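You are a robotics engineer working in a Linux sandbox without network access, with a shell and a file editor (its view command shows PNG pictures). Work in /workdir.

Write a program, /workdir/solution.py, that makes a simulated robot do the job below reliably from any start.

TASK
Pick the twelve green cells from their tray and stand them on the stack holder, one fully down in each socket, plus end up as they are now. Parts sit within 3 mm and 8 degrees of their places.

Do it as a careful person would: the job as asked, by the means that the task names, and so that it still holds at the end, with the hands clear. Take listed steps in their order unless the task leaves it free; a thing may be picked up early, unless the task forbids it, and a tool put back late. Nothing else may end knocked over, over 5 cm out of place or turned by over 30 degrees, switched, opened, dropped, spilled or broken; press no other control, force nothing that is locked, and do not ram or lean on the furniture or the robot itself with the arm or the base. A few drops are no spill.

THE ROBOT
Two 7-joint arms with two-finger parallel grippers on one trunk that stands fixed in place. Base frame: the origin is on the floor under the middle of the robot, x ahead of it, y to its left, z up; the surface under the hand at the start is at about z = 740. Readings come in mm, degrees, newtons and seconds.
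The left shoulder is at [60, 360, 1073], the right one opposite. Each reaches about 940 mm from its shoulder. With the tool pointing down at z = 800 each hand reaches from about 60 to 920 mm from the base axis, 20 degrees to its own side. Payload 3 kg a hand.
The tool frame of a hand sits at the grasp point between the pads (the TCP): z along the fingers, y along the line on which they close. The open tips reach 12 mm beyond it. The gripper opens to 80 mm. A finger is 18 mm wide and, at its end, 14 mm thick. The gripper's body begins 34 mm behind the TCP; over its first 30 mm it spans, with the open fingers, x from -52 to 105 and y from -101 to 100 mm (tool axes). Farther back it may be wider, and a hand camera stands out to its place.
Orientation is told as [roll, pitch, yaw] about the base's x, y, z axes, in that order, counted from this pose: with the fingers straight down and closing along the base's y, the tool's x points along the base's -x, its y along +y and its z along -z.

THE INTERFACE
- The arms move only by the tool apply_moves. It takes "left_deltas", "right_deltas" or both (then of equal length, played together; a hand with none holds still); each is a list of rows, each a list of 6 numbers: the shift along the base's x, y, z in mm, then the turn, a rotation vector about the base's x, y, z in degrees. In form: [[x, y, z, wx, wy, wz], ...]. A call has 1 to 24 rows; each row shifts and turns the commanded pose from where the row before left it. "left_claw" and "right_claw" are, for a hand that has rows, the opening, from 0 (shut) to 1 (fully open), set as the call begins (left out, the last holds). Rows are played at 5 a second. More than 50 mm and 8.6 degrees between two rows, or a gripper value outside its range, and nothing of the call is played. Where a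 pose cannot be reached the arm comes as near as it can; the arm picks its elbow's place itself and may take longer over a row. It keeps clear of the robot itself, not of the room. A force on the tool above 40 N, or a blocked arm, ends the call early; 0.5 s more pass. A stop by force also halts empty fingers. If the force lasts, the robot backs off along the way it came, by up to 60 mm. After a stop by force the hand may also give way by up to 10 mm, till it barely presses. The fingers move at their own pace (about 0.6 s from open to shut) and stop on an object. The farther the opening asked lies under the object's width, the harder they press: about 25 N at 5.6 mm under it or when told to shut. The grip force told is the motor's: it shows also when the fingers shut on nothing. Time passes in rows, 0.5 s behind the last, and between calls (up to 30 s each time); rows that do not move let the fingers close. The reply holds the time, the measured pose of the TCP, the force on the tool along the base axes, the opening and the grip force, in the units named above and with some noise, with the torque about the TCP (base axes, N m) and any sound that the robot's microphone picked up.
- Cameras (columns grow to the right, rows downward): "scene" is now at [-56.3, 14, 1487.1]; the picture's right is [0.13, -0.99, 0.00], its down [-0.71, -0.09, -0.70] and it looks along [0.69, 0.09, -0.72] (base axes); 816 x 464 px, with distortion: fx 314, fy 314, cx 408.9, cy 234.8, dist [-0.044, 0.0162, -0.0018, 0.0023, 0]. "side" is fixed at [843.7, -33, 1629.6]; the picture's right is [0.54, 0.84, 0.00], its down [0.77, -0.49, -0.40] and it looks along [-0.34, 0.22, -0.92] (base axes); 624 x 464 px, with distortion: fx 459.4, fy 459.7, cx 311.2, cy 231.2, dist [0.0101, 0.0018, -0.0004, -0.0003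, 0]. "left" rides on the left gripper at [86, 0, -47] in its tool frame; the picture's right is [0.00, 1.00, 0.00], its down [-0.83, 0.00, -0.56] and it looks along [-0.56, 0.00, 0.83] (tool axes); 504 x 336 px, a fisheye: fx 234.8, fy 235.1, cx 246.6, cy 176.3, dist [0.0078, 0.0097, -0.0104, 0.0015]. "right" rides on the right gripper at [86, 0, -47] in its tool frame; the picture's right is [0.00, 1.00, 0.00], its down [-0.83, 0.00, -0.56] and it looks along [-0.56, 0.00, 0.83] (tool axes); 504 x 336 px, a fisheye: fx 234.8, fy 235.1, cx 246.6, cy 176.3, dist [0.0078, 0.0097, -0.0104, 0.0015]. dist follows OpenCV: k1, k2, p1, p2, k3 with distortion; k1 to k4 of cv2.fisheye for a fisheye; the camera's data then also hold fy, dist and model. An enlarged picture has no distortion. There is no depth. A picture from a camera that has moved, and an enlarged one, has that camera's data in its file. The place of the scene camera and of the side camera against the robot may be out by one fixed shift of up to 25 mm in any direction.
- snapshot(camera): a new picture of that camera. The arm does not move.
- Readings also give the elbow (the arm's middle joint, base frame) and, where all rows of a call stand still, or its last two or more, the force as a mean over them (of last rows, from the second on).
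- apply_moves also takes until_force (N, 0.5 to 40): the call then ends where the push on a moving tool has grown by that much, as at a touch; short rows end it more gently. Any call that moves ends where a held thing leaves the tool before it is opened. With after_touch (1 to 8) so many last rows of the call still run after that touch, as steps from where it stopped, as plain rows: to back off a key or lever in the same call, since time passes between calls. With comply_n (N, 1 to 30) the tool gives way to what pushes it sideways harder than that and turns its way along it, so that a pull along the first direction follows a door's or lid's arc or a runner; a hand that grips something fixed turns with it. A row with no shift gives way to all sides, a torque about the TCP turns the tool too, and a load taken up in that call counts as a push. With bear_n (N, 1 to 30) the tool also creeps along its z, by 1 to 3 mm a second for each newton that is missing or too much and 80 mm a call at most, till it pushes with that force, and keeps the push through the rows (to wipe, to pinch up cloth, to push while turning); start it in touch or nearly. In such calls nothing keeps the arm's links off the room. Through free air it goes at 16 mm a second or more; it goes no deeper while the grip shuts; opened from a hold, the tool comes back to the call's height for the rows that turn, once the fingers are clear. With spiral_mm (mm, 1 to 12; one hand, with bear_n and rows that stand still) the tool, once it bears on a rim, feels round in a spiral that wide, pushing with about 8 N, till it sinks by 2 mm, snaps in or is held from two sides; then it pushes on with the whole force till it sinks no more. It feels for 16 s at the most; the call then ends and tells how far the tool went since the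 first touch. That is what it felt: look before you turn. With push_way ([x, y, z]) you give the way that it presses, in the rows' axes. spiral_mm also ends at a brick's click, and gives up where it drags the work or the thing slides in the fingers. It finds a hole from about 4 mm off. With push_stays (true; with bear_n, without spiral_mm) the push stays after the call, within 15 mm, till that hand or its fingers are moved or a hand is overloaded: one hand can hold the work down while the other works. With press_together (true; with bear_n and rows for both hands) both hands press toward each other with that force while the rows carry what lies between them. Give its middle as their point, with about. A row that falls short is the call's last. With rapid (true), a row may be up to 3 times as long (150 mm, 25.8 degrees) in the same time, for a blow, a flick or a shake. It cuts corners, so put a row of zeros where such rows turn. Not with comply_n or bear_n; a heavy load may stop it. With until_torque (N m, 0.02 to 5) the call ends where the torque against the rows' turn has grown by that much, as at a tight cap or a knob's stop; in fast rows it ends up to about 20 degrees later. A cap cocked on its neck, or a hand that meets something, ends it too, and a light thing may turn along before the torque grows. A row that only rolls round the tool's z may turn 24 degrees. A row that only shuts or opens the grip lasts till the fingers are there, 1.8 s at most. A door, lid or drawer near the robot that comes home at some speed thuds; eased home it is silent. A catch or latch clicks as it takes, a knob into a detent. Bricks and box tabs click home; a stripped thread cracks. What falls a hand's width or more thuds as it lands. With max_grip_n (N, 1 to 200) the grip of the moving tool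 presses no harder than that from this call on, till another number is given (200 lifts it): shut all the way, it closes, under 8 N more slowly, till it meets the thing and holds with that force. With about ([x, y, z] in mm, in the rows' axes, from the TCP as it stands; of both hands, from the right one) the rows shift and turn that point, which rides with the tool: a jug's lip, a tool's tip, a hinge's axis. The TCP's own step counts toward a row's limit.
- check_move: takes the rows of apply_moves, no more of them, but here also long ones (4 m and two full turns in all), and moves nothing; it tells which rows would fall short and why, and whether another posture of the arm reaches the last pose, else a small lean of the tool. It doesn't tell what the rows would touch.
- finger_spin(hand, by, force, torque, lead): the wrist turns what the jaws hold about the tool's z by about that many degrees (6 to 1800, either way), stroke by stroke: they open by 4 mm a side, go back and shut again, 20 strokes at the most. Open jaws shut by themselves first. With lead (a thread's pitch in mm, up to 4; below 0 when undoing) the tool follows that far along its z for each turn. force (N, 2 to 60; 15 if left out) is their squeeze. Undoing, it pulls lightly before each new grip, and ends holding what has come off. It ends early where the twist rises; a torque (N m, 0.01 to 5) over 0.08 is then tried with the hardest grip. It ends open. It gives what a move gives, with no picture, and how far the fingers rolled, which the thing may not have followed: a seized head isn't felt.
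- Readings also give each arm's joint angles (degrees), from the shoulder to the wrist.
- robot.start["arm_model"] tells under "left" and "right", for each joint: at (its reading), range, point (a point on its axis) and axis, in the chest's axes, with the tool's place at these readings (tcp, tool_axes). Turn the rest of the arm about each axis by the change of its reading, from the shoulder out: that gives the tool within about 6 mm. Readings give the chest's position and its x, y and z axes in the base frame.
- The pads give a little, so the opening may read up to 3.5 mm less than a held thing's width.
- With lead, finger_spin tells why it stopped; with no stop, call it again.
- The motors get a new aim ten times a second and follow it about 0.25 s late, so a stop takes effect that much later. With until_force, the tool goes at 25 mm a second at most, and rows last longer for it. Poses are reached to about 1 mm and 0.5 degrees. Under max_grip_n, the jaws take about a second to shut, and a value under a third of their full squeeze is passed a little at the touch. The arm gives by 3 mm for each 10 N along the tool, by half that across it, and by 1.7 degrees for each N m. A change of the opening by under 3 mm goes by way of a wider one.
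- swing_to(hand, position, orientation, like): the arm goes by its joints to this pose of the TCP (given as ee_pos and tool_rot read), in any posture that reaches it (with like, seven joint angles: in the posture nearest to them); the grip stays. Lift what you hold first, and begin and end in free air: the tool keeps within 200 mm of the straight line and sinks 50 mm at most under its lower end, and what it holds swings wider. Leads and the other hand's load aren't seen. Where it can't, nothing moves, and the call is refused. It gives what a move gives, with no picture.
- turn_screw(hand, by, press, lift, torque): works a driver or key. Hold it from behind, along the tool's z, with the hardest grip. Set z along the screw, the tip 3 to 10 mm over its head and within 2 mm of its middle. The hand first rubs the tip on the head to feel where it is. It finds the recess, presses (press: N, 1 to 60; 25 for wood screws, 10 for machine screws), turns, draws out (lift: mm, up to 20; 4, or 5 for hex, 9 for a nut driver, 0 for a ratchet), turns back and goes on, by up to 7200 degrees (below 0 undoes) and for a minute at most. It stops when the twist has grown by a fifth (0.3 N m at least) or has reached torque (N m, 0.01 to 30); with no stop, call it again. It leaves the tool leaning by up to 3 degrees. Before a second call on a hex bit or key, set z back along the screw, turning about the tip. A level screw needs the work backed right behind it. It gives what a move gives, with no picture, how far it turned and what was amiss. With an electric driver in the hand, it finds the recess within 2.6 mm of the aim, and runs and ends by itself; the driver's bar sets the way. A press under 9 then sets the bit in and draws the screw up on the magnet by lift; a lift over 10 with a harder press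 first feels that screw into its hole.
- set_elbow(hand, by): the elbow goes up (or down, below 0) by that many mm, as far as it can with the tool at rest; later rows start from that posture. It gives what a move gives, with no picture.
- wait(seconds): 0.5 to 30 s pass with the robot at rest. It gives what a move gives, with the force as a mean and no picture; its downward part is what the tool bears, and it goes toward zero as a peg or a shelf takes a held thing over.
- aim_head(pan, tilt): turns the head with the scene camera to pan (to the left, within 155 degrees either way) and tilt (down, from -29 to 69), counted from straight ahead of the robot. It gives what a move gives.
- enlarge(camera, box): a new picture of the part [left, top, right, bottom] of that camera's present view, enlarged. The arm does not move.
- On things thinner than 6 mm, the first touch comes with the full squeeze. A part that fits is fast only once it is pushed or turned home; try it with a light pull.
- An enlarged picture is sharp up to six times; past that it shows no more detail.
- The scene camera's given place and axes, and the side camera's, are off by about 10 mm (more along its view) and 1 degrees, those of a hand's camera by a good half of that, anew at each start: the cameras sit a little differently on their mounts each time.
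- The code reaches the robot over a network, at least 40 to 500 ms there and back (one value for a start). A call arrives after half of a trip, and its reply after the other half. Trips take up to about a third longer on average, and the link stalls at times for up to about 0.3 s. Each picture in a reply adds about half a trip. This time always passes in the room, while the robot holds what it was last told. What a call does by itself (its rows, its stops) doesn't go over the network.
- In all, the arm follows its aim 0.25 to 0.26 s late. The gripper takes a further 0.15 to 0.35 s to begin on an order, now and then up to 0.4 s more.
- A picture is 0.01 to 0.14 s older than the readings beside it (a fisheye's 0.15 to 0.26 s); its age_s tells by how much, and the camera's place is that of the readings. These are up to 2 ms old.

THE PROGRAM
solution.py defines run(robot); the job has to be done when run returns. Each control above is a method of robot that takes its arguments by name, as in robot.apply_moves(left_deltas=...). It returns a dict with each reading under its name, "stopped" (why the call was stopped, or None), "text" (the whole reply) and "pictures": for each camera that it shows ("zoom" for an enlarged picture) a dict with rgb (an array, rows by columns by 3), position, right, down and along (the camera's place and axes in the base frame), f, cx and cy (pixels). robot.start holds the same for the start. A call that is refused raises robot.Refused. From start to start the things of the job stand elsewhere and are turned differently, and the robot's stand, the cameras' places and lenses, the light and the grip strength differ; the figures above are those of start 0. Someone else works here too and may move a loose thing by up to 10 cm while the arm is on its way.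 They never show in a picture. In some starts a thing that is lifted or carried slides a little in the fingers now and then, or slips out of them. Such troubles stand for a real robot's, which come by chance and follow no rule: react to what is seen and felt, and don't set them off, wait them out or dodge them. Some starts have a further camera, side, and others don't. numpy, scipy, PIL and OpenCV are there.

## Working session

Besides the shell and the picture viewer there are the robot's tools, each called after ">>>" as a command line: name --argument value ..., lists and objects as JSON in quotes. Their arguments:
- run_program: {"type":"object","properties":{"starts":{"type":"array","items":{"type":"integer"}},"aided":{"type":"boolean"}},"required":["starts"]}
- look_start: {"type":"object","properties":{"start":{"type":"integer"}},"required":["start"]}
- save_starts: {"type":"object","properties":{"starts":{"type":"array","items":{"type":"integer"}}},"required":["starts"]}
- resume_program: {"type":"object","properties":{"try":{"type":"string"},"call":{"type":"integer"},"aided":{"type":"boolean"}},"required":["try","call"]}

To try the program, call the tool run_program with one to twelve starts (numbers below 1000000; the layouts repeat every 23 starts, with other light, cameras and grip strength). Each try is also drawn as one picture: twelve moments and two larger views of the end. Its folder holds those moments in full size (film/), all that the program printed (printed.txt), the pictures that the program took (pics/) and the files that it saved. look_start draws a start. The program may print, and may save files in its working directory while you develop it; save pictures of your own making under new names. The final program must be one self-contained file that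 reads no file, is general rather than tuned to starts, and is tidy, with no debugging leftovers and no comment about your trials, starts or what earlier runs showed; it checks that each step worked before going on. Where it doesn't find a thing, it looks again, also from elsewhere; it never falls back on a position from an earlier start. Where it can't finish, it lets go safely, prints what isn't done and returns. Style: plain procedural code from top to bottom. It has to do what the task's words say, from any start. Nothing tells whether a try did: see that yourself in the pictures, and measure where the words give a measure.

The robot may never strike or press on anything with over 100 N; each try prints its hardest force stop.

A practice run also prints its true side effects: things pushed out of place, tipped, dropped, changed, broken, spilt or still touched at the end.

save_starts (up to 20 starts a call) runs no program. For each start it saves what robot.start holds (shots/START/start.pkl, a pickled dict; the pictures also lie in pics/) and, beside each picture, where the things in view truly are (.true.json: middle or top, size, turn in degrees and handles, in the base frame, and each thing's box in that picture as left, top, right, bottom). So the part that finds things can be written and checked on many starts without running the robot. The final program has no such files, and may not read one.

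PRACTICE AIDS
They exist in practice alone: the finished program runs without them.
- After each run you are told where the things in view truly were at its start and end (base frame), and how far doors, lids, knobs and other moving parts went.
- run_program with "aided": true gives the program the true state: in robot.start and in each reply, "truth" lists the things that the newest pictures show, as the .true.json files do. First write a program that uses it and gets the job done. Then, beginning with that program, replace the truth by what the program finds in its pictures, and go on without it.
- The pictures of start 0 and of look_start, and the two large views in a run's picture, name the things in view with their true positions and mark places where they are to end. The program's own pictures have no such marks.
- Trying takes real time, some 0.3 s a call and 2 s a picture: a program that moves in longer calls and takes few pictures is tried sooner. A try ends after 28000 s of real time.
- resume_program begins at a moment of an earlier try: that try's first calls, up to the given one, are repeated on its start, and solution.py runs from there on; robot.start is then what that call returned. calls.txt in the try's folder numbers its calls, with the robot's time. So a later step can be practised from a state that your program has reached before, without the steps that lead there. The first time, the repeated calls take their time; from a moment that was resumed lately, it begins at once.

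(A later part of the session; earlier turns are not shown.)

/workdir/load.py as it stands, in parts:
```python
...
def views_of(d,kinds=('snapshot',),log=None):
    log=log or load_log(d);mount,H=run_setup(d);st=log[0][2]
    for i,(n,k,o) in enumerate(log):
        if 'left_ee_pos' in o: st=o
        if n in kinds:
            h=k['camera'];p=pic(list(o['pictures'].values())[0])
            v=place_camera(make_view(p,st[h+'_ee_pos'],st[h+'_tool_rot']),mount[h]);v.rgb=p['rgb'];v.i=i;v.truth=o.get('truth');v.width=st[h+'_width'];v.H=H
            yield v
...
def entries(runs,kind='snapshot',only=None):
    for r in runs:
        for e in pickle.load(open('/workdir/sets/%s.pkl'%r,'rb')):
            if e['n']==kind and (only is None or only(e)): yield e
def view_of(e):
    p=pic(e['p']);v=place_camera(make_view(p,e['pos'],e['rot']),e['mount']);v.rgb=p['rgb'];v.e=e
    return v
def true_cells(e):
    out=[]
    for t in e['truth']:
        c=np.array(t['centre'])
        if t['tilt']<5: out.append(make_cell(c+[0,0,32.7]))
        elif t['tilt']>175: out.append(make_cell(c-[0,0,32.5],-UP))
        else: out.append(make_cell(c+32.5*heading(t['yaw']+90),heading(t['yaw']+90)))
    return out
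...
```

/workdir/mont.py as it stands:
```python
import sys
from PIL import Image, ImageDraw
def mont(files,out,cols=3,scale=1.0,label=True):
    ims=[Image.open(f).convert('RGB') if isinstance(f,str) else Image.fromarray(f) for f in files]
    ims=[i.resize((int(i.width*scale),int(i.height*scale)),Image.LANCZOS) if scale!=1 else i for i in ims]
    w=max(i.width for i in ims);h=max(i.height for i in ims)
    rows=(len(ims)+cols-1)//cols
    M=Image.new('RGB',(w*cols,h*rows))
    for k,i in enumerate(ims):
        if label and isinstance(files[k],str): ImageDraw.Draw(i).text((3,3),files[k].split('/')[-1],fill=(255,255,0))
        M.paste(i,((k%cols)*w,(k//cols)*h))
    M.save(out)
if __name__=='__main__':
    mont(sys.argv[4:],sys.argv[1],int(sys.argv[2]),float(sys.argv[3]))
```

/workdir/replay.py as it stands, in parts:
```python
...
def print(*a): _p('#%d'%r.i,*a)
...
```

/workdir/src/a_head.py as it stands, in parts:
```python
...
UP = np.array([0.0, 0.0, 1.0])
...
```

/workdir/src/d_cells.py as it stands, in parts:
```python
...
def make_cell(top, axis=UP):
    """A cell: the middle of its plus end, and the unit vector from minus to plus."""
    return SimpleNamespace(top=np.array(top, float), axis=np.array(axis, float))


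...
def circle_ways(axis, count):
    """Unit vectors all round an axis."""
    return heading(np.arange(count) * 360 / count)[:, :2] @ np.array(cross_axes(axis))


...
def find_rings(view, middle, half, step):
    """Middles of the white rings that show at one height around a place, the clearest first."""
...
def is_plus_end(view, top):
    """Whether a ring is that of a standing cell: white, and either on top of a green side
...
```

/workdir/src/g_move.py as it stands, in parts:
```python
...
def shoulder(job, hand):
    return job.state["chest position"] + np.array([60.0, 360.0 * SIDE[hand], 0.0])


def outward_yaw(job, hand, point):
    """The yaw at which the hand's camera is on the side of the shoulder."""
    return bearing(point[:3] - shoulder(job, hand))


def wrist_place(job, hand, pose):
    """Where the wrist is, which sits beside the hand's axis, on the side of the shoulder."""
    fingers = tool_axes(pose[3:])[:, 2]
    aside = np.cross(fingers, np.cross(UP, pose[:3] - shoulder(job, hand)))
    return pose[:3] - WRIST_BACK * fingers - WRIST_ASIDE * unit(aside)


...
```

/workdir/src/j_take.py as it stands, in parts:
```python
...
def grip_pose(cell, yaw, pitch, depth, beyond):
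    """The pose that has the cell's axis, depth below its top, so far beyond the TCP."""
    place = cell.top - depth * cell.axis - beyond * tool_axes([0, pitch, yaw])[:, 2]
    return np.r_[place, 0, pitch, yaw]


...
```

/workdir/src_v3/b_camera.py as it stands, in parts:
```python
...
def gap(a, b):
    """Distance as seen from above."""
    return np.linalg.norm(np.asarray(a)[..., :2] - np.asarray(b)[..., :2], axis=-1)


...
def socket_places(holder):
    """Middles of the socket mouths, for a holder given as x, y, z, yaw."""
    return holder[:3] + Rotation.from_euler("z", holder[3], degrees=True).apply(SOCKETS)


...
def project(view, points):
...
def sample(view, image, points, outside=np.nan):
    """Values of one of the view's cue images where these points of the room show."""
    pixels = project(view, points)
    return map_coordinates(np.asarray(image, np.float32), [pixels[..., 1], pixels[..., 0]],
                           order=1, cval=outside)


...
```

>>> run_program --starts '[43,44,45,46,47,48,49,50,51,52,53,54]' --aided true

```text
start 43: the program ran to its end; ended at 664 s after 355 calls; force stops 0; side effects: none; picture: runs/016_start43/film.png
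truly, at the start (base frame, mm): battery cell middle [885.0, -128.0, 772.0], turned -123.0 degrees; battery cell middle [453.0, -20.0, 772.0], turned -94.0 degrees; battery cell middle [565.0, 78.0, 772.0], turned 69.0 degrees; battery cell middle [771.0, 151.0, 772.0], turned 57.0 degrees; battery cell middle [542.0, -166.0, 772.0], turned 161.0 degrees; battery cell middle [553.0, -205.0, 772.0], turned 3.0 degrees; battery cell middle [543.0, 131.0, 772.0], turned 88.0 degrees; battery cell middle [597.0, 140.0, 772.0], turned -82.0 degrees; battery cell middle [736.0, 72.0, 776.0], turned -153.0 degrees; battery cell middle [606.0, -184.0, 772.0], turned 93.0 degrees; battery cell middle [808.0, -84.0, 772.0], turned -169.0 degrees; battery cell middle [781.0, -130.0, 772.0], turned -174.0 degrees; suction cup middle [718.0, -419.0, 770.0], turned -90.0 degrees; suction cup middle [718.0, -520.0, 830.0], turned -90.0 degrees; suction cup middle [718.0, -541.0, 830.0], turned -90.0 degrees; retaining plate middle [718.0, -579.0, 838.0], turned -90.0 degrees
truly, at the end (base frame, mm): battery cell middle [706.0, -183.0, 788.0], turned -118.0 degrees; battery cell middle [688.0, -213.0, 788.0], turned -97.0 degrees; battery cell middle [688.0, -193.0, 788.0], turned 68.0 degrees; battery cell middle [670.0, -183.0, 788.0], turned 76.0 degrees; battery cell middle [688.0, -254.0, 788.0], turned 159.0 degrees; battery cell middle [670.0, -203.0, 788.0], turned 45.0 degrees; battery cell middle [706.0, -224.0, 788.0], turned 94.0 degrees; battery cell middle [706.0, -244.0, 788.0], turned -84.0 degrees; battery cell middle [688.0, -234.0, 788.0], turned -130.0 degrees; battery cell middle [670.0, -244.0, 788.0], turned 96.0 degrees; battery cell middle [706.0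, -204.0, 788.0], turned 11.0 degrees; battery cell middle [670.0, -224.0, 788.0], turned 179.0 degrees; retaining plate middle [718.0, -579.0, 838.0], turned -90.0 degrees; suction cup middle [718.0, -541.0, 830.0], turned -90.0 degrees; suction cup middle [718.0, -520.0, 830.0], turned -90.0 degrees; torn suction cup middle [718.0, -617.0, 830.0], turned -90.0 degrees
calls 356 real s 789 cpu 28

start 44: the program ran to its end; ended at 578 s after 369 calls; force stops 0; side effects: none; picture: runs/016_start44/film.png
truly, at the start (base frame, mm): battery cell middle [708.0, 208.0, 772.0], turned 109.0 degrees; battery cell middle [552.0, 89.0, 772.0], turned 1.0 degrees; battery cell middle [556.0, -61.0, 772.0], turned 124.0 degrees; battery cell middle [797.0, -187.0, 772.0], turned 92.0 degrees; battery cell middle [860.0, -19.0, 772.0], turned -92.0 degrees; battery cell middle [531.0, -223.0, 772.0], turned 60.0 degrees; battery cell middle [887.0, -126.0, 772.0], turned -139.0 degrees; battery cell middle [685.0, 158.0, 772.0], turned 48.0 degrees; battery cell middle [501.0, -65.0, 772.0], turned 69.0 degrees; battery cell middle [583.0, -19.0, 772.0], turned -27.0 degrees; battery cell middle [872.0, 60.0, 772.0], turned 21.0 degrees; battery cell middle [625.0, 134.0, 772.0], turned 165.0 degrees; cell tray middle [688.0, -9.0, 752.0], turned -90.0 degrees; suction cup middle [718.0, -419.0, 770.0], turned -90.0 degrees
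truly, at the end (base frame, mm): battery cell middle [706.0, -245.0, 788.0], turned 100.0 degrees; battery cell middle [688.0, -214.0, 788.0], turned 0.0 degrees; battery cell middle [670.0, -203.0, 788.0], turned 114.0 degrees; battery cell middle [670.0, -245.0, 788.0], turned 89.0 degrees; battery cell middle [706.0, -183.0, 788.0], turned -130.0 degrees; battery cell middle [670.0, -224.0, 788.0], turned 64.0 degrees; battery cell middle [706.0, -203.0, 788.0], turned -135.0 degrees; battery cell middle [706.0, -224.0, 788.0], turned 21.0 degrees; battery cell middle [688.0, -255.0, 788.0], turned 65.0 degrees; battery cell middle [670.0, -183.0, 788.0], turned -29.0 degrees; battery cell middle [688.0, -234.0, 788.0], turned 6.0 degrees; battery cell middle [688.0, -193.0, 788.0], turned 164.0 degrees; retaining plate middle [718.0, -579.0, 838.0], turned -90.0 degrees; suction cup middle [718.0, -541.0, 830.0], turned -90.0 degrees; suction cup middle [718.0, -520.0, 830.0], turned -90.0 degrees; torn suction cup middle [718.0, -617.0, 830.0], turned -90.0 degrees
calls 370 real s 705 cpu 28

start 45: the program ran to its end; ended at 652 s after 334 calls; force stops 0; side effects: none; picture: runs/016_start45/film.png
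truly, at the start (base frame, mm): battery cell middle [654.0, 107.0, 772.0], turned 41.0 degrees; battery cell middle [502.0, 23.0, 772.0], turned -59.0 degrees; battery cell middle [456.0, -217.0, 772.0], turned -124.0 degrees; battery cell middle [742.0, -125.0, 772.0], turned 11.0 degrees; battery cell middle [785.0, 176.0, 772.0], turned -108.0 degrees; battery cell middle [581.0, 139.0, 772.0], turned 131.0 degrees; battery cell middle [874.0, -16.0, 772.0], turned 86.0 degrees; battery cell middle [559.0, -37.0, 772.0], turned -48.0 degrees; battery cell middle [576.0, -217.0, 772.0], turned 135.0 degrees; battery cell middle [869.0, 21.0, 772.0], turned -22.0 degrees; battery cell middle [549.0, -112.0, 772.0], turned 120.0 degrees; battery cell middle [504.0, -37.0, 772.0], turned -48.0 degrees; cell tray middle [688.0, -9.0, 752.0], turned -90.0 degrees; suction cup middle [718.0, -419.0, 770.0], turned -90.0 degrees; suction cup middle [718.0, -520.0, 830.0], turned -90.0 degrees
truly, at the end (base frame, mm): battery cell middle [688.0, -193.0, 788.0], turned 45.0 degrees; battery cell middle [688.0, -214.0, 788.0], turned -61.0 degrees; battery cell middle [688.0, -255.0, 788.0], turned -117.0 degrees; battery cell middle [670.0, -244.0, 788.0], turned 13.0 degrees; battery cell middle [706.0, -203.0, 788.0], turned -109.0 degrees; battery cell middle [706.0, -224.0, 788.0], turned 126.0 degrees; battery cell middle [706.0, -183.0, 788.0], turned 74.0 degrees; battery cell middle [670.0, -183.0, 788.0], turned -50.0 degrees; battery cell middle [670.0, -224.0, 788.0], turned 142.0 degrees; battery cell middle [706.0, -244.0, 788.0], turned -32.0 degrees; battery cell middle [670.0, -204.0, 788.0], turned 122.0 degrees; battery cell middle [688.0, -234.0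, 788.0], turned -44.0 degrees; retaining plate middle [718.0, -579.0, 838.0], turned -90.0 degrees; suction cup middle [718.0, -541.0, 830.0], turned -90.0 degrees; suction cup middle [718.0, -520.0, 830.0], turned -90.0 degrees; torn suction cup middle [718.0, -617.0, 830.0], turned -90.0 degrees
calls 335 real s 728 cpu 25

start 46: the program ran to its end; ended at 672 s after 409 calls; force stops 0; side effects: none; picture: runs/016_start46/film.png
truly, at the start (base frame, mm): battery cell middle [514.0, 320.0, 772.0], turned -100.0 degrees; battery cell middle [863.0, 185.0, 772.0], turned -160.0 degrees; battery cell middle [719.0, 307.0, 772.0], turned -44.0 degrees; battery cell middle [722.0, 342.0, 772.0], turned 77.0 degrees; battery cell middle [536.0, 129.0, 772.0], turned 111.0 degrees; battery cell middle [449.0, 160.0, 772.0], turned -19.0 degrees; battery cell middle [789.0, 40.0, 772.0], turned -140.0 degrees; battery cell middle [431.0, 105.0, 772.0], turned -47.0 degrees; battery cell middle [550.0, -13.0, 772.0], turned 119.0 degrees; battery cell middle [919.0, 150.0, 772.0], turned 111.0 degrees; battery cell middle [498.0, 209.0, 772.0], turned -67.0 degrees; battery cell middle [597.0, 38.0, 772.0], turned -97.0 degrees; suction cup middle [718.0, -219.0, 770.0], turned -90.0 degrees; suction cup middle [718.0, -320.0, 830.0], turned -90.0 degrees; suction cup middle [718.0, -341.0, 830.0], turned -90.0 degrees; retaining plate middle [718.0, -379.0, 838.0], turned -90.0 degrees
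truly, at the end (base frame, mm): battery cell middle [706.0, 17.0, 788.0], turned -111.0 degrees; battery cell middle [670.0, -4.0, 788.0], turned 36.0 degrees; battery cell middle [706.0, -3.0, 788.0], turned -50.0 degrees; battery cell middle [687.0, -14.0, 788.0], turned 37.0 degrees; battery cell middle [688.0, -34.0, 788.0], turned 115.0 degrees; battery cell middle [706.0, -25.0, 788.0], turned -22.0 degrees; battery cell middle [688.0, -55.0, 788.0], turned 76.0 degrees; battery cell middle [688.0, 7.0, 788.0], turned -47.0 degrees; battery cell middle [670.0, -24.0, 788.0], turned 123.0 degrees; battery cell middle [670.0, 17.0, 788.0], turned 169.0 degrees; battery cell middle [706.0, -45.0, 788.0], turned -69.0 degrees; battery cell middle [670.0, -45.0, 788.0], turned -94.0 degrees; suction cup middle [718.0, -437.0, 830.0], turned -90.0 degrees; torn suction cup middle [718.0, -417.0, 830.0], turned -90.0 degrees; retaining plate middle [718.0, -379.0, 838.0], turned -90.0 degrees; scrap tray middle [718.0, -569.0, 757.0], turned -90.0 degrees
calls 410 real s 787 cpu 30

start 47: the program ran to its end; ended at 694 s after 366 calls; force stops 0; side effects: none; picture: runs/016_start47/film.png
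truly, at the start (base frame, mm): battery cell middle [734.0, 125.0, 772.0], turned 92.0 degrees; battery cell middle [517.0, -113.0, 772.0], turned 67.0 degrees; battery cell middle [725.0, -173.0, 772.0], turned -58.0 degrees; battery cell middle [855.0, -238.0, 772.0], turned -65.0 degrees; battery cell middle [684.0, 89.0, 772.0], turned 66.0 degrees; battery cell middle [581.0, -321.0, 772.0], turned 50.0 degrees; battery cell middle [592.0, -221.0, 772.0], turned 90.0 degrees; battery cell middle [500.0, -157.0, 772.0], turned -6.0 degrees; battery cell middle [880.0, -70.0, 772.0], turned 78.0 degrees; battery cell middle [536.0, -172.0, 772.0], turned -173.0 degrees; battery cell middle [633.0, -13.0, 772.0], turned -167.0 degrees; battery cell middle [839.0, -99.0, 772.0], turned 27.0 degrees; suction cup middle [768.0, -469.0, 770.0], turned -90.0 degrees; suction cup middle [768.0, -570.0, 830.0], turned -90.0 degrees
truly, at the end (base frame, mm): battery cell middle [756.0, -294.0, 788.0], turned 87.0 degrees; battery cell middle [738.0, -284.0, 788.0], turned 69.0 degrees; battery cell middle [720.0, -294.0, 788.0], turned -53.0 degrees; battery cell middle [756.0, -274.0, 788.0], turned 117.0 degrees; battery cell middle [738.0, -243.0, 788.0], turned 68.0 degrees; battery cell middle [720.0, -253.0, 788.0], turned 44.0 degrees; battery cell middle [720.0, -274.0, 788.0], turned 86.0 degrees; battery cell middle [720.0, -233.0, 788.0], turned -30.0 degrees; battery cell middle [756.0, -233.0, 788.0], turned 79.0 degrees; battery cell middle [738.0, -305.0, 788.0], turned -175.0 degrees; battery cell middle [738.0, -264.0, 788.0], turned -169.0 degrees; battery cell middle [756.0, -253.0, 788.0], turned -133.0 degrees; suction cup middle [768.0, -570.0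, 830.0], turned -90.0 degrees; suction cup middle [768.0, -591.0, 830.0], turned -90.0 degrees; retaining plate middle [768.0, -629.0, 838.0], turned -90.0 degrees; torn suction cup middle [768.0, -667.0, 830.0], turned -90.0 degrees
calls 367 real s 819 cpu 25

start 48: the program ran to its end; ended at 496 s after 301 calls; force stops 0; side effects: none; picture: runs/016_start48/film.png
truly, at the start (base frame, mm): battery cell middle [460.0, -42.0, 772.0], turned -96.0 degrees; battery cell middle [506.0, -19.0, 772.0], turned 4.0 degrees; battery cell middle [500.0, 155.0, 772.0], turned 111.0 degrees; battery cell middle [809.0, -159.0, 772.0], turned -47.0 degrees; battery cell middle [525.0, 27.0, 772.0], turned 63.0 degrees; battery cell middle [792.0, 172.0, 772.0], turned 19.0 degrees; battery cell middle [497.0, -102.0, 772.0], turned 129.0 degrees; battery cell middle [673.0, 121.0, 776.0], turned 165.0 degrees; battery cell middle [800.0, 97.0, 772.0], turned 126.0 degrees; battery cell middle [541.0, -114.0, 772.0], turned 13.0 degrees; battery cell middle [798.0, -81.0, 772.0], turned 95.0 degrees; battery cell middle [486.0, 85.0, 772.0], turned -150.0 degrees; cell tray middle [688.0, 41.0, 752.0], turned -90.0 degrees; suction cup middle [718.0, -470.0, 830.0], turned -90.0 degrees; suction cup middle [718.0, -369.0, 770.0], turned -90.0 degrees; retaining plate middle [718.0, -529.0, 838.0], turned -90.0 degrees
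truly, at the end (base frame, mm): battery cell middle [688.0, -164.0, 788.0], turned -95.0 degrees; battery cell middle [688.0, -204.0, 788.0], turned -14.0 degrees; battery cell middle [706.0, -133.0, 788.0], turned 112.0 degrees; battery cell middle [670.0, -194.0, 788.0], turned -42.0 degrees; battery cell middle [688.0, -184.0, 788.0], turned 63.0 degrees; battery cell middle [706.0, -195.0, 788.0], turned 10.0 degrees; battery cell middle [670.0, -133.0, 788.0], turned 128.0 degrees; battery cell middle [688.0, -143.0, 788.0], turned 167.0 degrees; battery cell middle [706.0, -153.0, 788.0], turned 128.0 degrees; battery cell middle [670.0, -154.0, 788.0], turned 15.0 degrees; battery cell middle [670.0, -174.0, 788.0], turned 97.0 degrees; battery cell middle [706.0, -174.0, 788.0], turned -146.0 degrees; retaining plate middle [718.0, -529.0, 838.0], turned -90.0 degrees; torn suction cup middle [718.0, -567.0, 830.0], turned -90.0 degrees; suction cup middle [718.0, -587.0, 830.0], turned -90.0 degrees; suction cup middle [718.0, -491.0, 830.0], turned -90.0 degrees
calls 302 real s 608 cpu 23

start 49: the program ran to its end; ended at 695 s after 361 calls; force stops 0; side effects: none; picture: runs/016_start49/film.png
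truly, at the start (base frame, mm): battery cell middle [454.0, -29.0, 772.0], turned 82.0 degrees; battery cell middle [507.0, -29.0, 772.0], turned -148.0 degrees; battery cell middle [759.0, 177.0, 772.0], turned 50.0 degrees; battery cell middle [892.0, -69.0, 772.0], turned -17.0 degrees; battery cell middle [562.0, 170.0, 772.0], turned -123.0 degrees; battery cell middle [495.0, 59.0, 772.0], turned -91.0 degrees; battery cell middle [598.0, -227.0, 772.0], turned 28.0 degrees; battery cell middle [810.0, 88.0, 772.0], turned 129.0 degrees; battery cell middle [531.0, -185.0, 772.0], turned 104.0 degrees; battery cell middle [590.0, -184.0, 772.0], turned 125.0 degrees; battery cell middle [480.0, -122.0, 772.0], turned -90.0 degrees; battery cell middle [637.0, -134.0, 772.0], turned 50.0 degrees; suction cup middle [718.0, -520.0, 830.0], turned -90.0 degrees; suction cup middle [718.0, -541.0, 830.0], turned -90.0 degrees; suction cup middle [718.0, -419.0, 770.0], turned -90.0 degrees; retaining plate middle [718.0, -579.0, 838.0], turned -90.0 degrees
truly, at the end (base frame, mm): battery cell middle [688.0, -193.0, 788.0], turned 82.0 degrees; battery cell middle [688.0, -234.0, 788.0], turned -148.0 degrees; battery cell middle [706.0, -224.0, 788.0], turned 32.0 degrees; battery cell middle [706.0, -183.0, 788.0], turned -16.0 degrees; battery cell middle [706.0, -204.0, 788.0], turned -119.0 degrees; battery cell middle [706.0, -245.0, 788.0], turned -94.0 degrees; battery cell middle [670.0, -244.0, 788.0], turned 78.0 degrees; battery cell middle [688.0, -214.0, 788.0], turned -19.0 degrees; battery cell middle [670.0, -224.0, 788.0], turned 103.0 degrees; battery cell middle [670.0, -183.0, 788.0], turned 133.0 degrees; battery cell middle [688.0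, -255.0, 788.0], turned -89.0 degrees; battery cell middle [670.0, -204.0, 788.0], turned 48.0 degrees; retaining plate middle [718.0, -579.0, 838.0], turned -90.0 degrees; suction cup middle [718.0, -541.0, 830.0], turned -90.0 degrees; suction cup middle [718.0, -520.0, 830.0], turned -90.0 degrees; torn suction cup middle [718.0, -617.0, 830.0], turned -90.0 degrees
calls 362 real s 775 cpu 25

start 50: the program ran to its end; ended at 576 s after 346 calls; force stops 0; side effects: none; picture: runs/016_start50/film.png
truly, at the start (base frame, mm): battery cell middle [469.0, -13.0, 772.0], turned 28.0 degrees; battery cell middle [548.0, -83.0, 772.0], turned 138.0 degrees; battery cell middle [901.0, 128.0, 772.0], turned -159.0 degrees; battery cell middle [876.0, -56.0, 772.0], turned 33.0 degrees; battery cell middle [514.0, 86.0, 772.0], turned -108.0 degrees; battery cell middle [597.0, -40.0, 772.0], turned 158.0 degrees; battery cell middle [474.0, 142.0, 772.0], turned -45.0 degrees; battery cell middle [805.0, -142.0, 772.0], turned -72.0 degrees; battery cell middle [567.0, 51.0, 772.0], turned -115.0 degrees; battery cell middle [593.0, 178.0, 772.0], turned -34.0 degrees; battery cell middle [468.0, 104.0, 772.0], turned 88.0 degrees; battery cell middle [746.0, 238.0, 772.0], turned 122.0 degrees; suction cup middle [718.0, -319.0, 770.0], turned -90.0 degrees; suction cup middle [718.0, -420.0, 830.0], turned -90.0 degrees; suction cup middle [718.0, -441.0, 830.0], turned -90.0 degrees; retaining plate middle [718.0, -479.0, 838.0], turned -90.0 degrees
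truly, at the end (base frame, mm): battery cell middle [688.0, -114.0, 788.0], turned 26.0 degrees; battery cell middle [689.0, -154.0, 788.0], turned 135.0 degrees; battery cell middle [669.0, -104.0, 788.0], turned -101.0 degrees; battery cell middle [706.0, -83.0, 788.0], turned 25.0 degrees; battery cell middle [688.0, -93.0, 788.0], turned -113.0 degrees; battery cell middle [669.0, -144.0, 788.0], turned 155.0 degrees; battery cell middle [706.0, -103.0, 788.0], turned -45.0 degrees; battery cell middle [670.0, -124.0, 788.0], turned -68.0 degrees; battery cell middle [688.0, -134.0, 788.0], turned -114.0 degrees; battery cell middle [706.0, -144.0, 788.0], turned -27.0 degrees; battery cell middle [706.0, -124.0, 788.0], turned 40.0 degrees; battery cell middle [670.0, -83.0, 788.0], turned 131.0 degrees; suction cup middle [718.0, -537.0, 830.0], turned -90.0 degrees; torn suction cup middle [718.0, -517.0, 830.0], turned -90.0 degrees; retaining plate middle [718.0, -479.0, 838.0], turned -90.0 degrees; suction cup middle [718.0, -441.0, 830.0], turned -90.0 degrees
calls 347 real s 718 cpu 24

start 51: the program ran to its end; ended at 660 s after 359 calls; force stops 0; side effects: none; picture: runs/016_start51/film.png
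truly, at the start (base frame, mm): battery cell middle [467.0, 45.0, 772.0], turned -42.0 degrees; battery cell middle [580.0, -32.0, 772.0], turned 119.0 degrees; battery cell middle [445.0, 91.0, 772.0], turned 164.0 degrees; battery cell middle [552.0, 119.0, 772.0], turned -118.0 degrees; battery cell middle [872.0, 61.0, 772.0], turned 82.0 degrees; battery cell middle [797.0, -2.0, 772.0], turned 135.0 degrees; battery cell middle [573.0, 231.0, 772.0], turned -44.0 degrees; battery cell middle [625.0, -31.0, 772.0], turned 65.0 degrees; battery cell middle [587.0, -70.0, 772.0], turned 83.0 degrees; battery cell middle [767.0, 278.0, 772.0], turned -133.0 degrees; battery cell middle [549.0, 190.0, 772.0], turned 177.0 degrees; battery cell middle [823.0, -95.0, 772.0], turned 108.0 degrees; suction cup middle [718.0, -319.0, 770.0], turned -90.0 degrees; suction cup middle [718.0, -420.0, 830.0], turned -90.0 degrees; cell tray middle [688.0, 91.0, 752.0], turned -90.0 degrees; suction cup middle [718.0, -441.0, 830.0], turned -90.0 degrees
truly, at the end (base frame, mm): battery cell middle [688.0, -114.0, 788.0], turned -27.0 degrees; battery cell middle [670.0, -103.0, 788.0], turned 117.0 degrees; battery cell middle [688.0, -93.0, 788.0], turned 164.0 degrees; battery cell middle [688.0, -134.0, 788.0], turned -121.0 degrees; battery cell middle [670.0, -83.0, 788.0], turned 132.0 degrees; battery cell middle [706.0, -83.0, 788.0], turned -76.0 degrees; battery cell middle [706.0, -124.0, 788.0], turned -44.0 degrees; battery cell middle [670.0, -144.0, 788.0], turned 65.0 degrees; battery cell middle [670.0, -124.0, 788.0], turned 135.0 degrees; battery cell middle [688.0, -155.0, 788.0], turned -158.0 degrees; battery cell middle [706.0, -144.0, 788.0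], turned 159.0 degrees; battery cell middle [706.0, -103.0, 788.0], turned -60.0 degrees; suction cup middle [718.0, -537.0, 830.0], turned -90.0 degrees; torn suction cup middle [718.0, -517.0, 830.0], turned -90.0 degrees; retaining plate middle [718.0, -479.0, 838.0], turned -90.0 degrees; suction cup middle [718.0, -441.0, 830.0], turned -90.0 degrees
calls 360 real s 742 cpu 25

start 52: the program ran to its end; ended at 898 s after 536 calls; force stops 0; side effects: none; picture: runs/016_start52/film.png
truly, at the start (base frame, mm): battery cell middle [861.0, -3.0, 772.0], turned -70.0 degrees; battery cell middle [726.0, 123.0, 772.0], turned -90.0 degrees; battery cell middle [467.0, 9.0, 772.0], turned 86.0 degrees; battery cell middle [561.0, 50.0, 772.0], turned -27.0 degrees; battery cell middle [572.0, -232.0, 772.0], turned -59.0 degrees; battery cell middle [500.0, -203.0, 772.0], turned -100.0 degrees; battery cell middle [810.0, 4.0, 772.0], turned -116.0 degrees; battery cell middle [803.0, -88.0, 772.0], turned -60.0 degrees; battery cell middle [546.0, -126.0, 772.0], turned -133.0 degrees; battery cell middle [667.0, 134.0, 772.0], turned 150.0 degrees; battery cell middle [817.0, -178.0, 772.0], turned -38.0 degrees; battery cell middle [555.0, 129.0, 772.0], turned 37.0 degrees; cell tray middle [688.0, -9.0, 752.0], turned -90.0 degrees; suction cup middle [718.0, -419.0, 770.0], turned -90.0 degrees; suction cup middle [718.0, -520.0, 830.0], turned -90.0 degrees
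truly, at the end (base frame, mm): battery cell middle [706.0, -183.0, 788.0], turned -118.0 degrees; battery cell middle [688.0, -234.0, 788.0], turned 9.0 degrees; battery cell middle [688.0, -214.0, 788.0], turned 81.0 degrees; battery cell middle [706.0, -224.0, 788.0], turned 122.0 degrees; battery cell middle [670.0, -245.0, 788.0], turned -63.0 degrees; battery cell middle [670.0, -183.0, 788.0], turned -100.0 degrees; battery cell middle [688.0, -255.0, 788.0], turned -138.0 degrees; battery cell middle [706.0, -203.0, 788.0], turned -61.0 degrees; battery cell middle [670.0, -204.0, 788.0], turned -128.0 degrees; battery cell middle [688.0, -193.0, 788.0], turned 152.0 degrees; battery cell middle [670.0, -224.0, 788.0], turned -42.0 degrees; battery cell middle [706.0, -244.0, 788.0], turned -46.0 degrees; retaining plate middle [718.0, -579.0, 838.0], turned -90.0 degrees; suction cup middle [718.0, -541.0, 830.0], turned -90.0 degrees; suction cup middle [718.0, -520.0, 830.0], turned -90.0 degrees; torn suction cup middle [718.0, -617.0, 830.0], turned -90.0 degrees
calls 537 real s 1069 cpu 57

start 53: the program ran to its end; ended at 603 s after 367 calls; force stops 0; side effects: none; picture: runs/016_start53/film.png
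truly, at the start (base frame, mm): battery cell middle [456.0, 74.0, 772.0], turned 171.0 degrees; battery cell middle [904.0, 47.0, 772.0], turned 65.0 degrees; battery cell middle [555.0, -60.0, 772.0], turned 143.0 degrees; battery cell middle [724.0, 156.0, 772.0], turned -176.0 degrees; battery cell middle [516.0, 20.0, 772.0], turned -83.0 degrees; battery cell middle [542.0, 180.0, 772.0], turned -68.0 degrees; battery cell middle [862.0, -211.0, 772.0], turned 115.0 degrees; battery cell middle [549.0, -275.0, 772.0], turned 101.0 degrees; battery cell middle [805.0, -143.0, 772.0], turned -60.0 degrees; battery cell middle [774.0, 31.0, 772.0], turned -31.0 degrees; battery cell middle [756.0, -148.0, 772.0], turned 5.0 degrees; battery cell middle [542.0, -171.0, 772.0], turned 84.0 degrees; suction cup middle [718.0, -419.0, 770.0], turned -90.0 degrees; cell tray middle [692.0, 9.0, 752.0], turned -91.0 degrees; suction cup middle [718.0, -520.0, 830.0], turned -90.0 degrees; suction cup middle [718.0, -541.0, 830.0], turned -90.0 degrees
truly, at the end (base frame, mm): battery cell middle [706.0, -244.0, 788.0], turned 173.0 degrees; battery cell middle [904.0, 47.0, 772.0], turned 65.0 degrees; battery cell middle [688.0, -254.0, 788.0], turned 144.0 degrees; battery cell middle [688.0, -235.0, 788.0], turned 161.0 degrees; battery cell middle [688.0, -214.0, 788.0], turned -83.0 degrees; battery cell middle [706.0, -224.0, 788.0], turned -66.0 degrees; battery cell middle [706.0, -203.0, 788.0], turned 104.0 degrees; battery cell middle [670.0, -203.0, 788.0], turned 101.0 degrees; battery cell middle [670.0, -224.0, 788.0], turned -62.0 degrees; battery cell middle [688.0, -193.0, 788.0], turned -40.0 degrees; battery cell middle [670.0, -244.0, 788.0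], turned 8.0 degrees; battery cell middle [670.0, -183.0, 788.0], turned 80.0 degrees; retaining plate middle [718.0, -579.0, 838.0], turned -90.0 degrees; suction cup middle [718.0, -541.0, 830.0], turned -90.0 degrees; suction cup middle [718.0, -520.0, 830.0], turned -90.0 degrees; torn suction cup middle [718.0, -617.0, 830.0], turned -90.0 degrees
calls 368 real s 780 cpu 36

start 54: the program ran to its end; ended at 743 s after 373 calls; force stops 0; side effects: none; picture: runs/016_start54/film.png
truly, at the start (base frame, mm): battery cell middle [531.0, -70.0, 772.0], turned 41.0 degrees; battery cell middle [812.0, 56.0, 772.0], turned 112.0 degrees; battery cell middle [541.0, 205.0, 772.0], turned 177.0 degrees; battery cell middle [531.0, 73.0, 772.0], turned -126.0 degrees; battery cell middle [549.0, -22.0, 772.0], turned -9.0 degrees; battery cell middle [774.0, 274.0, 772.0], turned -73.0 degrees; battery cell middle [762.0, 323.0, 772.0], turned 121.0 degrees; battery cell middle [825.0, 139.0, 772.0], turned 103.0 degrees; battery cell middle [915.0, 103.0, 772.0], turned -132.0 degrees; battery cell middle [497.0, 8.0, 772.0], turned 5.0 degrees; battery cell middle [496.0, 134.0, 772.0], turned -92.0 degrees; battery cell middle [704.0, 126.0, 776.0], turned 25.0 degrees; cell tray middle [688.0, 141.0, 752.0], turned -90.0 degrees; suction cup middle [718.0, -370.0, 830.0], turned -90.0 degrees; suction cup middle [718.0, -269.0, 770.0], turned -90.0 degrees; suction cup middle [718.0, -391.0, 830.0], turned -90.0 degrees
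truly, at the end (base frame, mm): battery cell middle [670.0, -33.0, 788.0], turned 40.0 degrees; battery cell middle [670.0, -53.0, 788.0], turned 135.0 degrees; battery cell middle [706.0, -74.0, 788.0], turned 178.0 degrees; battery cell middle [688.0, -64.0, 788.0], turned -127.0 degrees; battery cell middle [670.0, -74.0, 788.0], turned -33.0 degrees; battery cell middle [706.0, -53.0, 788.0], turned -91.0 degrees; battery cell middle [706.0, -33.0, 788.0], turned 115.0 degrees; battery cell middle [688.0, -43.0, 788.0], turned 86.0 degrees; battery cell middle [688.0, -105.0, 788.0], turned -72.0 degrees; battery cell middle [688.0, -84.0, 788.0], turned 6.0 degrees; battery cell middle [706.0, -94.0, 788.0], turned -91.0 degrees; battery cell middle [670.0, -94.0, 788.0], turned 50.0 degrees; suction cup middle [718.0, -487.0, 830.0], turned -90.0 degrees; torn suction cup middle [718.0, -467.0, 830.0], turned -90.0 degrees; retaining plate middle [718.0, -429.0, 838.0], turned -90.0 degrees; suction cup middle [718.0, -391.0, 830.0], turned -90.0 degrees
calls 374 real s 802 cpu 29
```

```bash
cd /workdir; python3 rep.py 016 14 | grep -v "spot 130\|unwound\| Done"| cut -c1-140; grep -A3 "^#3[0-9][0-9]" runs/016_start53/dev.txt | tail -12 | cut -c1-140
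```

```text
== 016_start43 {'put': 4, 'straight': 7, 't': '658.7', 'n': 12, '1.5': 4, '2.5': 1}
#46 take left stand [738.7 70.6 804.3] fit [-4.4 1.4 5.8] 0.68 [ 0. 0. -23.] 0.0
#98 seated 2 t 201.4
#116 seated 2 t 231.2
#135 seated 4 t 264.8
#153 seated 4 t 294.4
== 016_start44 {'put': 5, 'straight': 10, 't': '573.5', 'n': 12, '1.5': 2}
#308 [call 308 apply_moves stopped: row 10 (right hand): the held thing left the tool; ]
#308 not done row 10 (right hand): the held thing left the tool;  0.0 [ 685. -197. 904. 0. 0. 0.]
#312 seated 10 t 488.6
== 016_start45 {'put': 3, 'straight': 9, 't': '646.0', 'n': 12, '2.5': 1, '1.5': 2}
== 016_start46 {'put': 6, 'straight': 5, 't': '666.8', 'n': 12, '1.5': 4, '2.5': 3}
== 016_start47 {'put': 4, '2.5': 2, 't': '688.7', 'n': 12, 'spiral': 1, '1.5': 3, 'straight': 6}
#99 socket spiral [ 0.9 1.7 -4.3 -1.7 -0.2 -2.1] deepest -3.3 True
#103 seated 3 t 221.1
#143 seated 4 t 287.9
== 016_start48 {'put': 2, '1.5': 3, 't': '491.0', 'n': 12, 'straight': 9}
#115 seated 3 t 211.9
#134 seated 3 t 239.6
#214 take right insert [675.6 121.9 805.2] fit [-2.8 -0.6 4. ] 0.74 [ 0. 0. -2.] 0.0
== 016_start49 {'put': 3, '2.5': 1, 't': '688.5', 'n': 12, 'straight': 6, '1.5': 5}
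#21 calibrated left 3 [ 89.6 3.11 -44.65] [ 688.45 -219.18 769.7 -0.04] 0.85
#101 seated 2 t 219.8
#133 [call 133 apply_moves stopped: row 7 (right hand): the held thing left the tool; ]
#133 not done row 7 (right hand): the held thing left the tool;  0.0 [ 610. -198. 903. 0. 0. -1.]
#135 seated 2 t 273.7
#135 search 1
== 016_start50 {'put': 3, '1.5': 5, 't': '570.8', 'n': 12, 'straight': 6, '2.5': 1}
#140 seated 4 t 246.6
#223 seated 7 t 374.8
== 016_start51 {'put': 4, '1.5': 7, 't': '653.8', 'n': 12, '2.5': 1, 'straight': 4}
#118 seated 3 t 234.7
#138 seated 3 t 267.5
== 016_start52 {'put': 5, 'straight': 10, 't': '893.7', 'n': 12, '1.5': 2}
#177 [call 177 apply_moves stopped: row 8 (right hand): the held thing left the tool; ]
#177 not done row 8 (right hand): the held thing left the tool;  0.0 [585. -86. 904. 0. -0. -4.]
#183 seated 5 t 305.3
#193 study [488.2 17.2 749.2] [-0.08 1. -0. ] 0.85 [array([0.4 , 0.4 , 0.49]), array([0.02, 0.01, 0.25], dtype=float32)]
#193 not taken left (array([485., 50., 749.]), array([-0.1, 1. , -0. ]))
#202 study [579.7 79.7 748.9] [0.49 0.87 0.01] 0.98 [array([0.29, 0.39, 0.37], dtype=float32), array([-0. , 0.01, 0.02])]
#206 take left lay [595.7 108. 749.4] fit [ 0. -0.1 0.2] 0.94 [ 0. 0. -119.] 0.0
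#216 put lay [600. 260. 749.] [ 0. 0. -55.] off by [-0.5 -0.2 -0.2]
#227 study [600.1 260.2 749.6] [-0.57 0.82 0.01] 1.0 [array([0.4, 0.4, 0.5]), array([0. , 0.01, 0.01], dtype=float32)]
#231 take left stand [581.4 286.8 749.8] fit [ 0.2 0.1 -0.3] 1.0 [ 0. -17. -55.] 0.0
== 016_start53 {'put': 3, '2.5': 2, 't': '498.9', 'n': 11, 'straight': 8, '1.5': 1}
#21 calibrated left 3 [ 83.89 5.74 -38.82] [ 688.1 -218.92 769.19 0.15] 0.84
#58 no grip left [904. 45. 804.] [0. 0. 1.]
#58 not taken left None
#76 no grip left [904. 45. 804.] [0. 0. 1.]
#76 not taken left None
#307 no grip left [904. 45. 804.] [0. 0. 1.]
#307 not taken left None
#307 no grip left [904. 45. 804.] [0. 0. 1.]
#307 not taken left None
#307 no grip left [904. 45. 804.] [0. 0. 1.]
#307 not taken left None
== 016_start54 {'put': 6, '1.5': 2, 't': '736.2', 'n': 12, 'straight': 9, '2.5': 1}
#64 take left stand [706.3 123.6 804.5] fit [-4.1 2.4 5.3] 0.72 [ 0. 0. -20.] 0.0
#191 seated 3 t 405.6
#207 seated 3 t 434.0
#304   socket straight [ 0.7  0.9 -4.4 -0.1  0.1 -0.1] deepest -5.0 True
#307 seated 11 t 498.9
#307 no grip left [904.  45. 804.] [0. 0. 1.]
#307 not taken left None
#307 no grip left [904.  45. 804.] [0. 0. 1.]
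#307 not taken left None
#307 no grip left [904.  45. 804.] [0. 0. 1.]
#307 not taken left None
#307 no grip left [904.  45. 804.] [0. 0. 1.]
#307 not taken left None
#307 search 0
#367 Not done: 1 of the sockets are empty.
```

```bash
cd /workdir && grep -h "take left stand \[ *90" runs/01[0-5]_start7/dev.txt | cut -c1-120; grep "seated" runs/016_start43/dev.txt | awk '{printf "%s:%s ",$1,$3}'; echo; grep "seated" runs/016_start47/dev.txt | awk '{printf "%s:%s ",$1,$3}'; echo; cat > /tmp/t.py <<'E'
exec(open('load.py').read())
from mont import mont
ims=[]
for d,ids in (('runs/016_start43',(98,135)),('runs/016_start47',(103,)),('runs/016_start48',(115,)),('runs/016_start50',(140,223))):
  for v in views_of(d,('enlarge',)):
    if v.i in ids:
        tops=socket_places(v.H)+51*UP;R=find_rings(v,tops.mean(0),60,.5);im=v.rgb.copy()
        for t in tops:
            near=[r for r in R if gap(r,t)<3.5]
            if near:
                for u in project(v,near[0]+8*circle_ways(UP,24)): cv2.circle(im,tuple(u.round().astype(int).tolist()),2,(255,0,0),-1)
        ims.append(cv2.resize(im,(450,450)))
mont(ims,'/tmp/m.png',3)
E
python3 /tmp/t.py
```

```text
#60 take left stand [904.8  46.3 805. ] fit [904.5  46.5 804. ] 0.81 [   0.   42. -200.]
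#66 take left stand [905.3  47.6 805.3] fit [-0.8 -0.8 -1.4] 0.95 [   0.   42. -200.] 0.0
#98:2 #116:2 #135:4 #153:4 #173:5 #192:6 #212:7 #231:8 #253:9 #273:10 #314:11 #353:12 
#81:1 #103:3 #124:4 #143:4 #164:5 #184:6 #204:7 #225:8 #245:9 #284:10 #325:11 #364:12 
```

View /tmp/m.png

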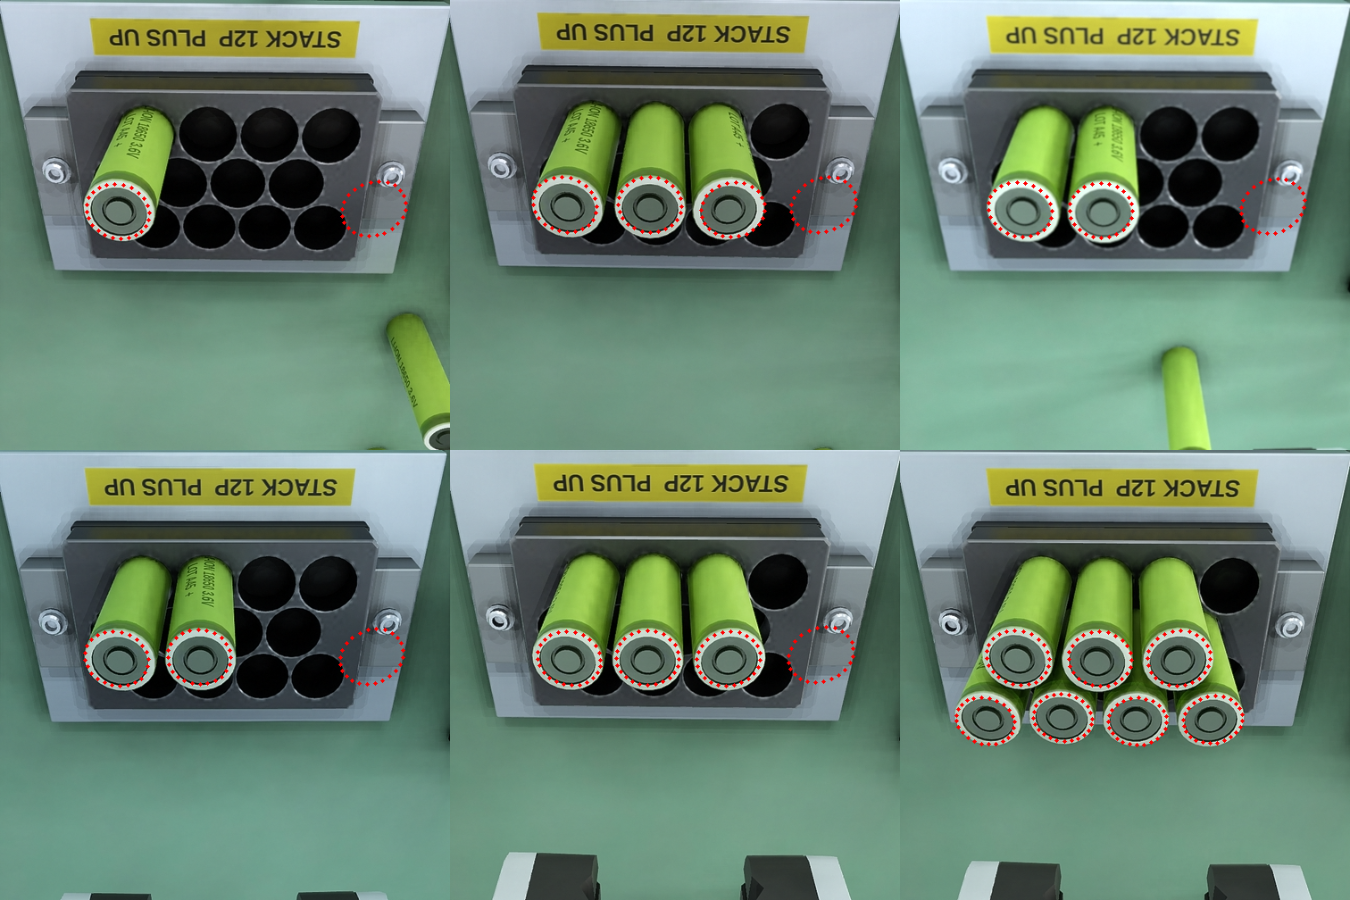

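```bash
cd /workdir && cat mkset.py t18.py; python3 mkset.py 015; python3 mkset.py 016
```

```text
"""python3 mkset.py 012 ... : collects snapshots with truth into /tmp/set_NNN.pkl"""
exec(open('load.py').read())
import sys
for r in sys.argv[1:]:
    out=[]
    for d in sorted(glob.glob('/workdir/runs/%s_*'%r)):
        log=load_log(d);mount,H=run_setup(d);st=log[0][2]
        for i,(n,k,o) in enumerate(log):
            if 'left_ee_pos' in o: st=o
            if n in('snapshot','enlarge'):
                h=k['camera'];p=list(o['pictures'].values())[0]
                out.append(dict(d=d.split('/')[-1],i=i,n=n,h=h,p=p,pos=st[h+'_ee_pos'],rot=st[h+'_tool_rot'],w=st[h+'_width'],mount=mount[h],H=H,truth=[t for t in (o.get('truth') or []) if t['name']=='battery cell']))
    pickle.dump(out,open('/workdir/sets/%s.pkl'%r,'wb'));print(r,len(out),sum(e['n']=='snapshot' for e in out))
"socket checks"
exec(open('load.py').read())
import sys,collections
bad=collections.Counter();n=0;errs=[]
for e in entries(sys.argv[1:],'enlarge'):
    H=e['H'];tops=socket_places(H)+51*UP
    if not(e['w']>20 and gap(e['pos'],H)<40 and e['i']>36 and abs(e['rot'][1])<2 and abs(e['pos'][2]-895)<8): continue
    v=view_of(e);T=true_cells(e)
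    true=np.array([any(gap(c.top,t)<3 and abs(c.top[2]-t[2])<3 for c in T) for t in tops])
    rings=find_rings(v,tops.mean(0),60,.5)
    d=np.array([min([gap(r,t) for r in rings],default=99) for t in tops]);n+=1;errs+=list(d[true])
    if ((d<2.5)!=true).any(): bad[e['d']]+=1;print(e['d'],e['i'],d.round(1),true.sum())
print(n,bad,np.percentile(errs,[50,99,100]))
015 3063 1521
016 1059 400
```

```bash
cd /workdir && cat > t21.py <<'E'
"socket checks: features of true and false rings"
exec(open('load.py').read())
import sys,collections
from multiprocessing import Pool
def one(e):
    H=e['H'];tops=socket_places(H)+51*UP
    v=view_of(e);T=true_cells(e)
    true=np.array([any(gap(c.top,t)<3 and abs(c.top[2]-t[2])<3 for c in T) for t in tops])
    rings=find_rings(v,tops.mean(0),60,.5);out=[]
    for t,tr in zip(tops,true):
        near=[r for r in rings if gap(r,t)<3.5]
        if not near:
            if tr: print('missed',e['d'],e['i'])
            continue
        r=near[0];W=circle_ways(UP,24)
        prof=np.array([sample(v,v.white,r+k*W,0) for k in np.arange(5.5,11.6,.5)])   # 5.5 .. 11.5
        ring=prof[4:8].max(0)
        out.append((tr,np.percentile(ring,15),np.percentile(ring-prof[11],15),np.median(ring-prof[11]),np.percentile(ring-prof[1:5].min(0),15),gap(r,t),is_plus_end(v,r)))
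    return out
E=[e for e in entries(sys.argv[1:],'enlarge') if e['w']>20 and gap(e['pos'],e['H'])<40 and e['i']>36 and abs(e['rot'][1])<2 and abs(e['pos'][2]-895)<8]
R=np.array(sum(Pool(2).map(one,E),[]),float);print(len(E),len(R))
for k in (1,0):
    print('true' if k else 'false',(R[:,0]==k).sum());print(np.percentile(R[R[:,0]==k][:,1:],[0,.2,1,50,90,100],axis=0))
E
python3 t21.py 012 014 015 016
```

```text
496 3064
true 3015
[[0.32 0.09 0.34 0.   0.06 0.  ]
 [0.36 0.14 0.41 0.12 0.06 0.  ]
 [0.4  0.22 0.53 0.19 0.09 0.  ]
 [0.67 0.82 1.23 0.66 0.75 1.  ]
 [0.78 1.16 2.26 0.78 1.28 1.  ]
 [0.9  2.19 2.71 0.97 2.59 1.  ]]
false 49
[[-1.08 -0.05 -0.01  0.    2.66  0.  ]
 [-1.07 -0.05 -0.    0.    2.67  0.  ]
 [-1.07 -0.05  0.01  0.    2.71  0.  ]
 [-0.2  -0.01  0.09  0.01  3.21  0.  ]
 [-0.08  0.01  0.15  0.01  3.45  0.  ]
 [-0.    0.22  0.9   0.04  3.47  0.  ]]
```

```bash
cd /workdir && python3 - <<'E'
exec(open('load.py').read())
job=SimpleNamespace(state={'chest position':np.array([0,0,1073.])})
for top in ([904,45,804],[905.3,47.6,805.3]):
  c=make_cell(top);o=outward_yaw(job,'left',c.top)
  for lean,b in((35,6),(42,0),(42,6),(42,9),(50,6),(50,9),(58,6)):
    L=[np.linalg.norm(wrist_place(job,'left',grip_pose(c,o-t,lean,11,b))-shoulder(job,'left')) for t in (160,170,180,190)]
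    print(top,lean,b,np.round(L,1))
E
grep -h "take left stand \[ *90\|take right stand \[ *90" runs/01[2-6]*/dev.txt | cut -c1-120 | head -20; grep -n "904\|905" runs/015_start7/dev.txt | grep -v DROP | head -5 | cut -c1-140
```

```text
[904, 45, 804] 35 6 [730.2 725.3 723.6 725.3]
[904, 45, 804] 42 0 [728.5 723.  721.1 723. ]
[904, 45, 804] 42 6 [723.8 718.  716.1 718. ]
[904, 45, 804] 42 9 [721.5 715.6 713.6 715.6]
[904, 45, 804] 50 6 [722.  715.2 712.9 715.2]
[904, 45, 804] 50 9 [719.4 712.5 710.2 712.5]
[904, 45, 804] 58 6 [726.1 718.3 715.7 718.3]
[905.3, 47.6, 805.3] 35 6 [730.2 725.3 723.7 725.3]
[905.3, 47.6, 805.3] 42 0 [728.5 723.  721.1 723. ]
[905.3, 47.6, 805.3] 42 6 [723.8 718.  716.1 718. ]
[905.3, 47.6, 805.3] 42 9 [721.4 715.6 713.6 715.6]
[905.3, 47.6, 805.3] 50 6 [721.9 715.1 712.8 715.1]
[905.3, 47.6, 805.3] 50 9 [719.3 712.4 710.1 712.4]
[905.3, 47.6, 805.3] 58 6 [726.  718.2 715.5 718.2]
#40 take left stand [901.9 128.  804.5] fit [ 0.  -0.5 -0.1] 0.8 [   0.   35. -195.]
#66 take left stand [905.3  47.6 805.3] fit [-0.8 -0.8 -1.4] 0.95 [   0.   42. -200.] 0.0
#45 take left stand [901.8 127.3 805.1] fit [-0.6  0.8  1.1] 0.87 [   0.   35. -195.] 0.0
8:#66 take left stand [905.3  47.6 805.3] fit [-0.8 -0.8 -1.4] 0.95 [   0.   42. -200.] 0.0
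18:#112   not done None 0.0 [ 733. -171.  905.    0.    0.   -3.]
32:#180   not done None 0.0 [ 775. -163.  905.    0.    0.   -4.]
92:#486   not done None 0.1 [ 648. -340.  905.    0.    0.    4.]
134:#686   not done None 0.0 [519.  14. 905.   0.   0.  -0.]
```

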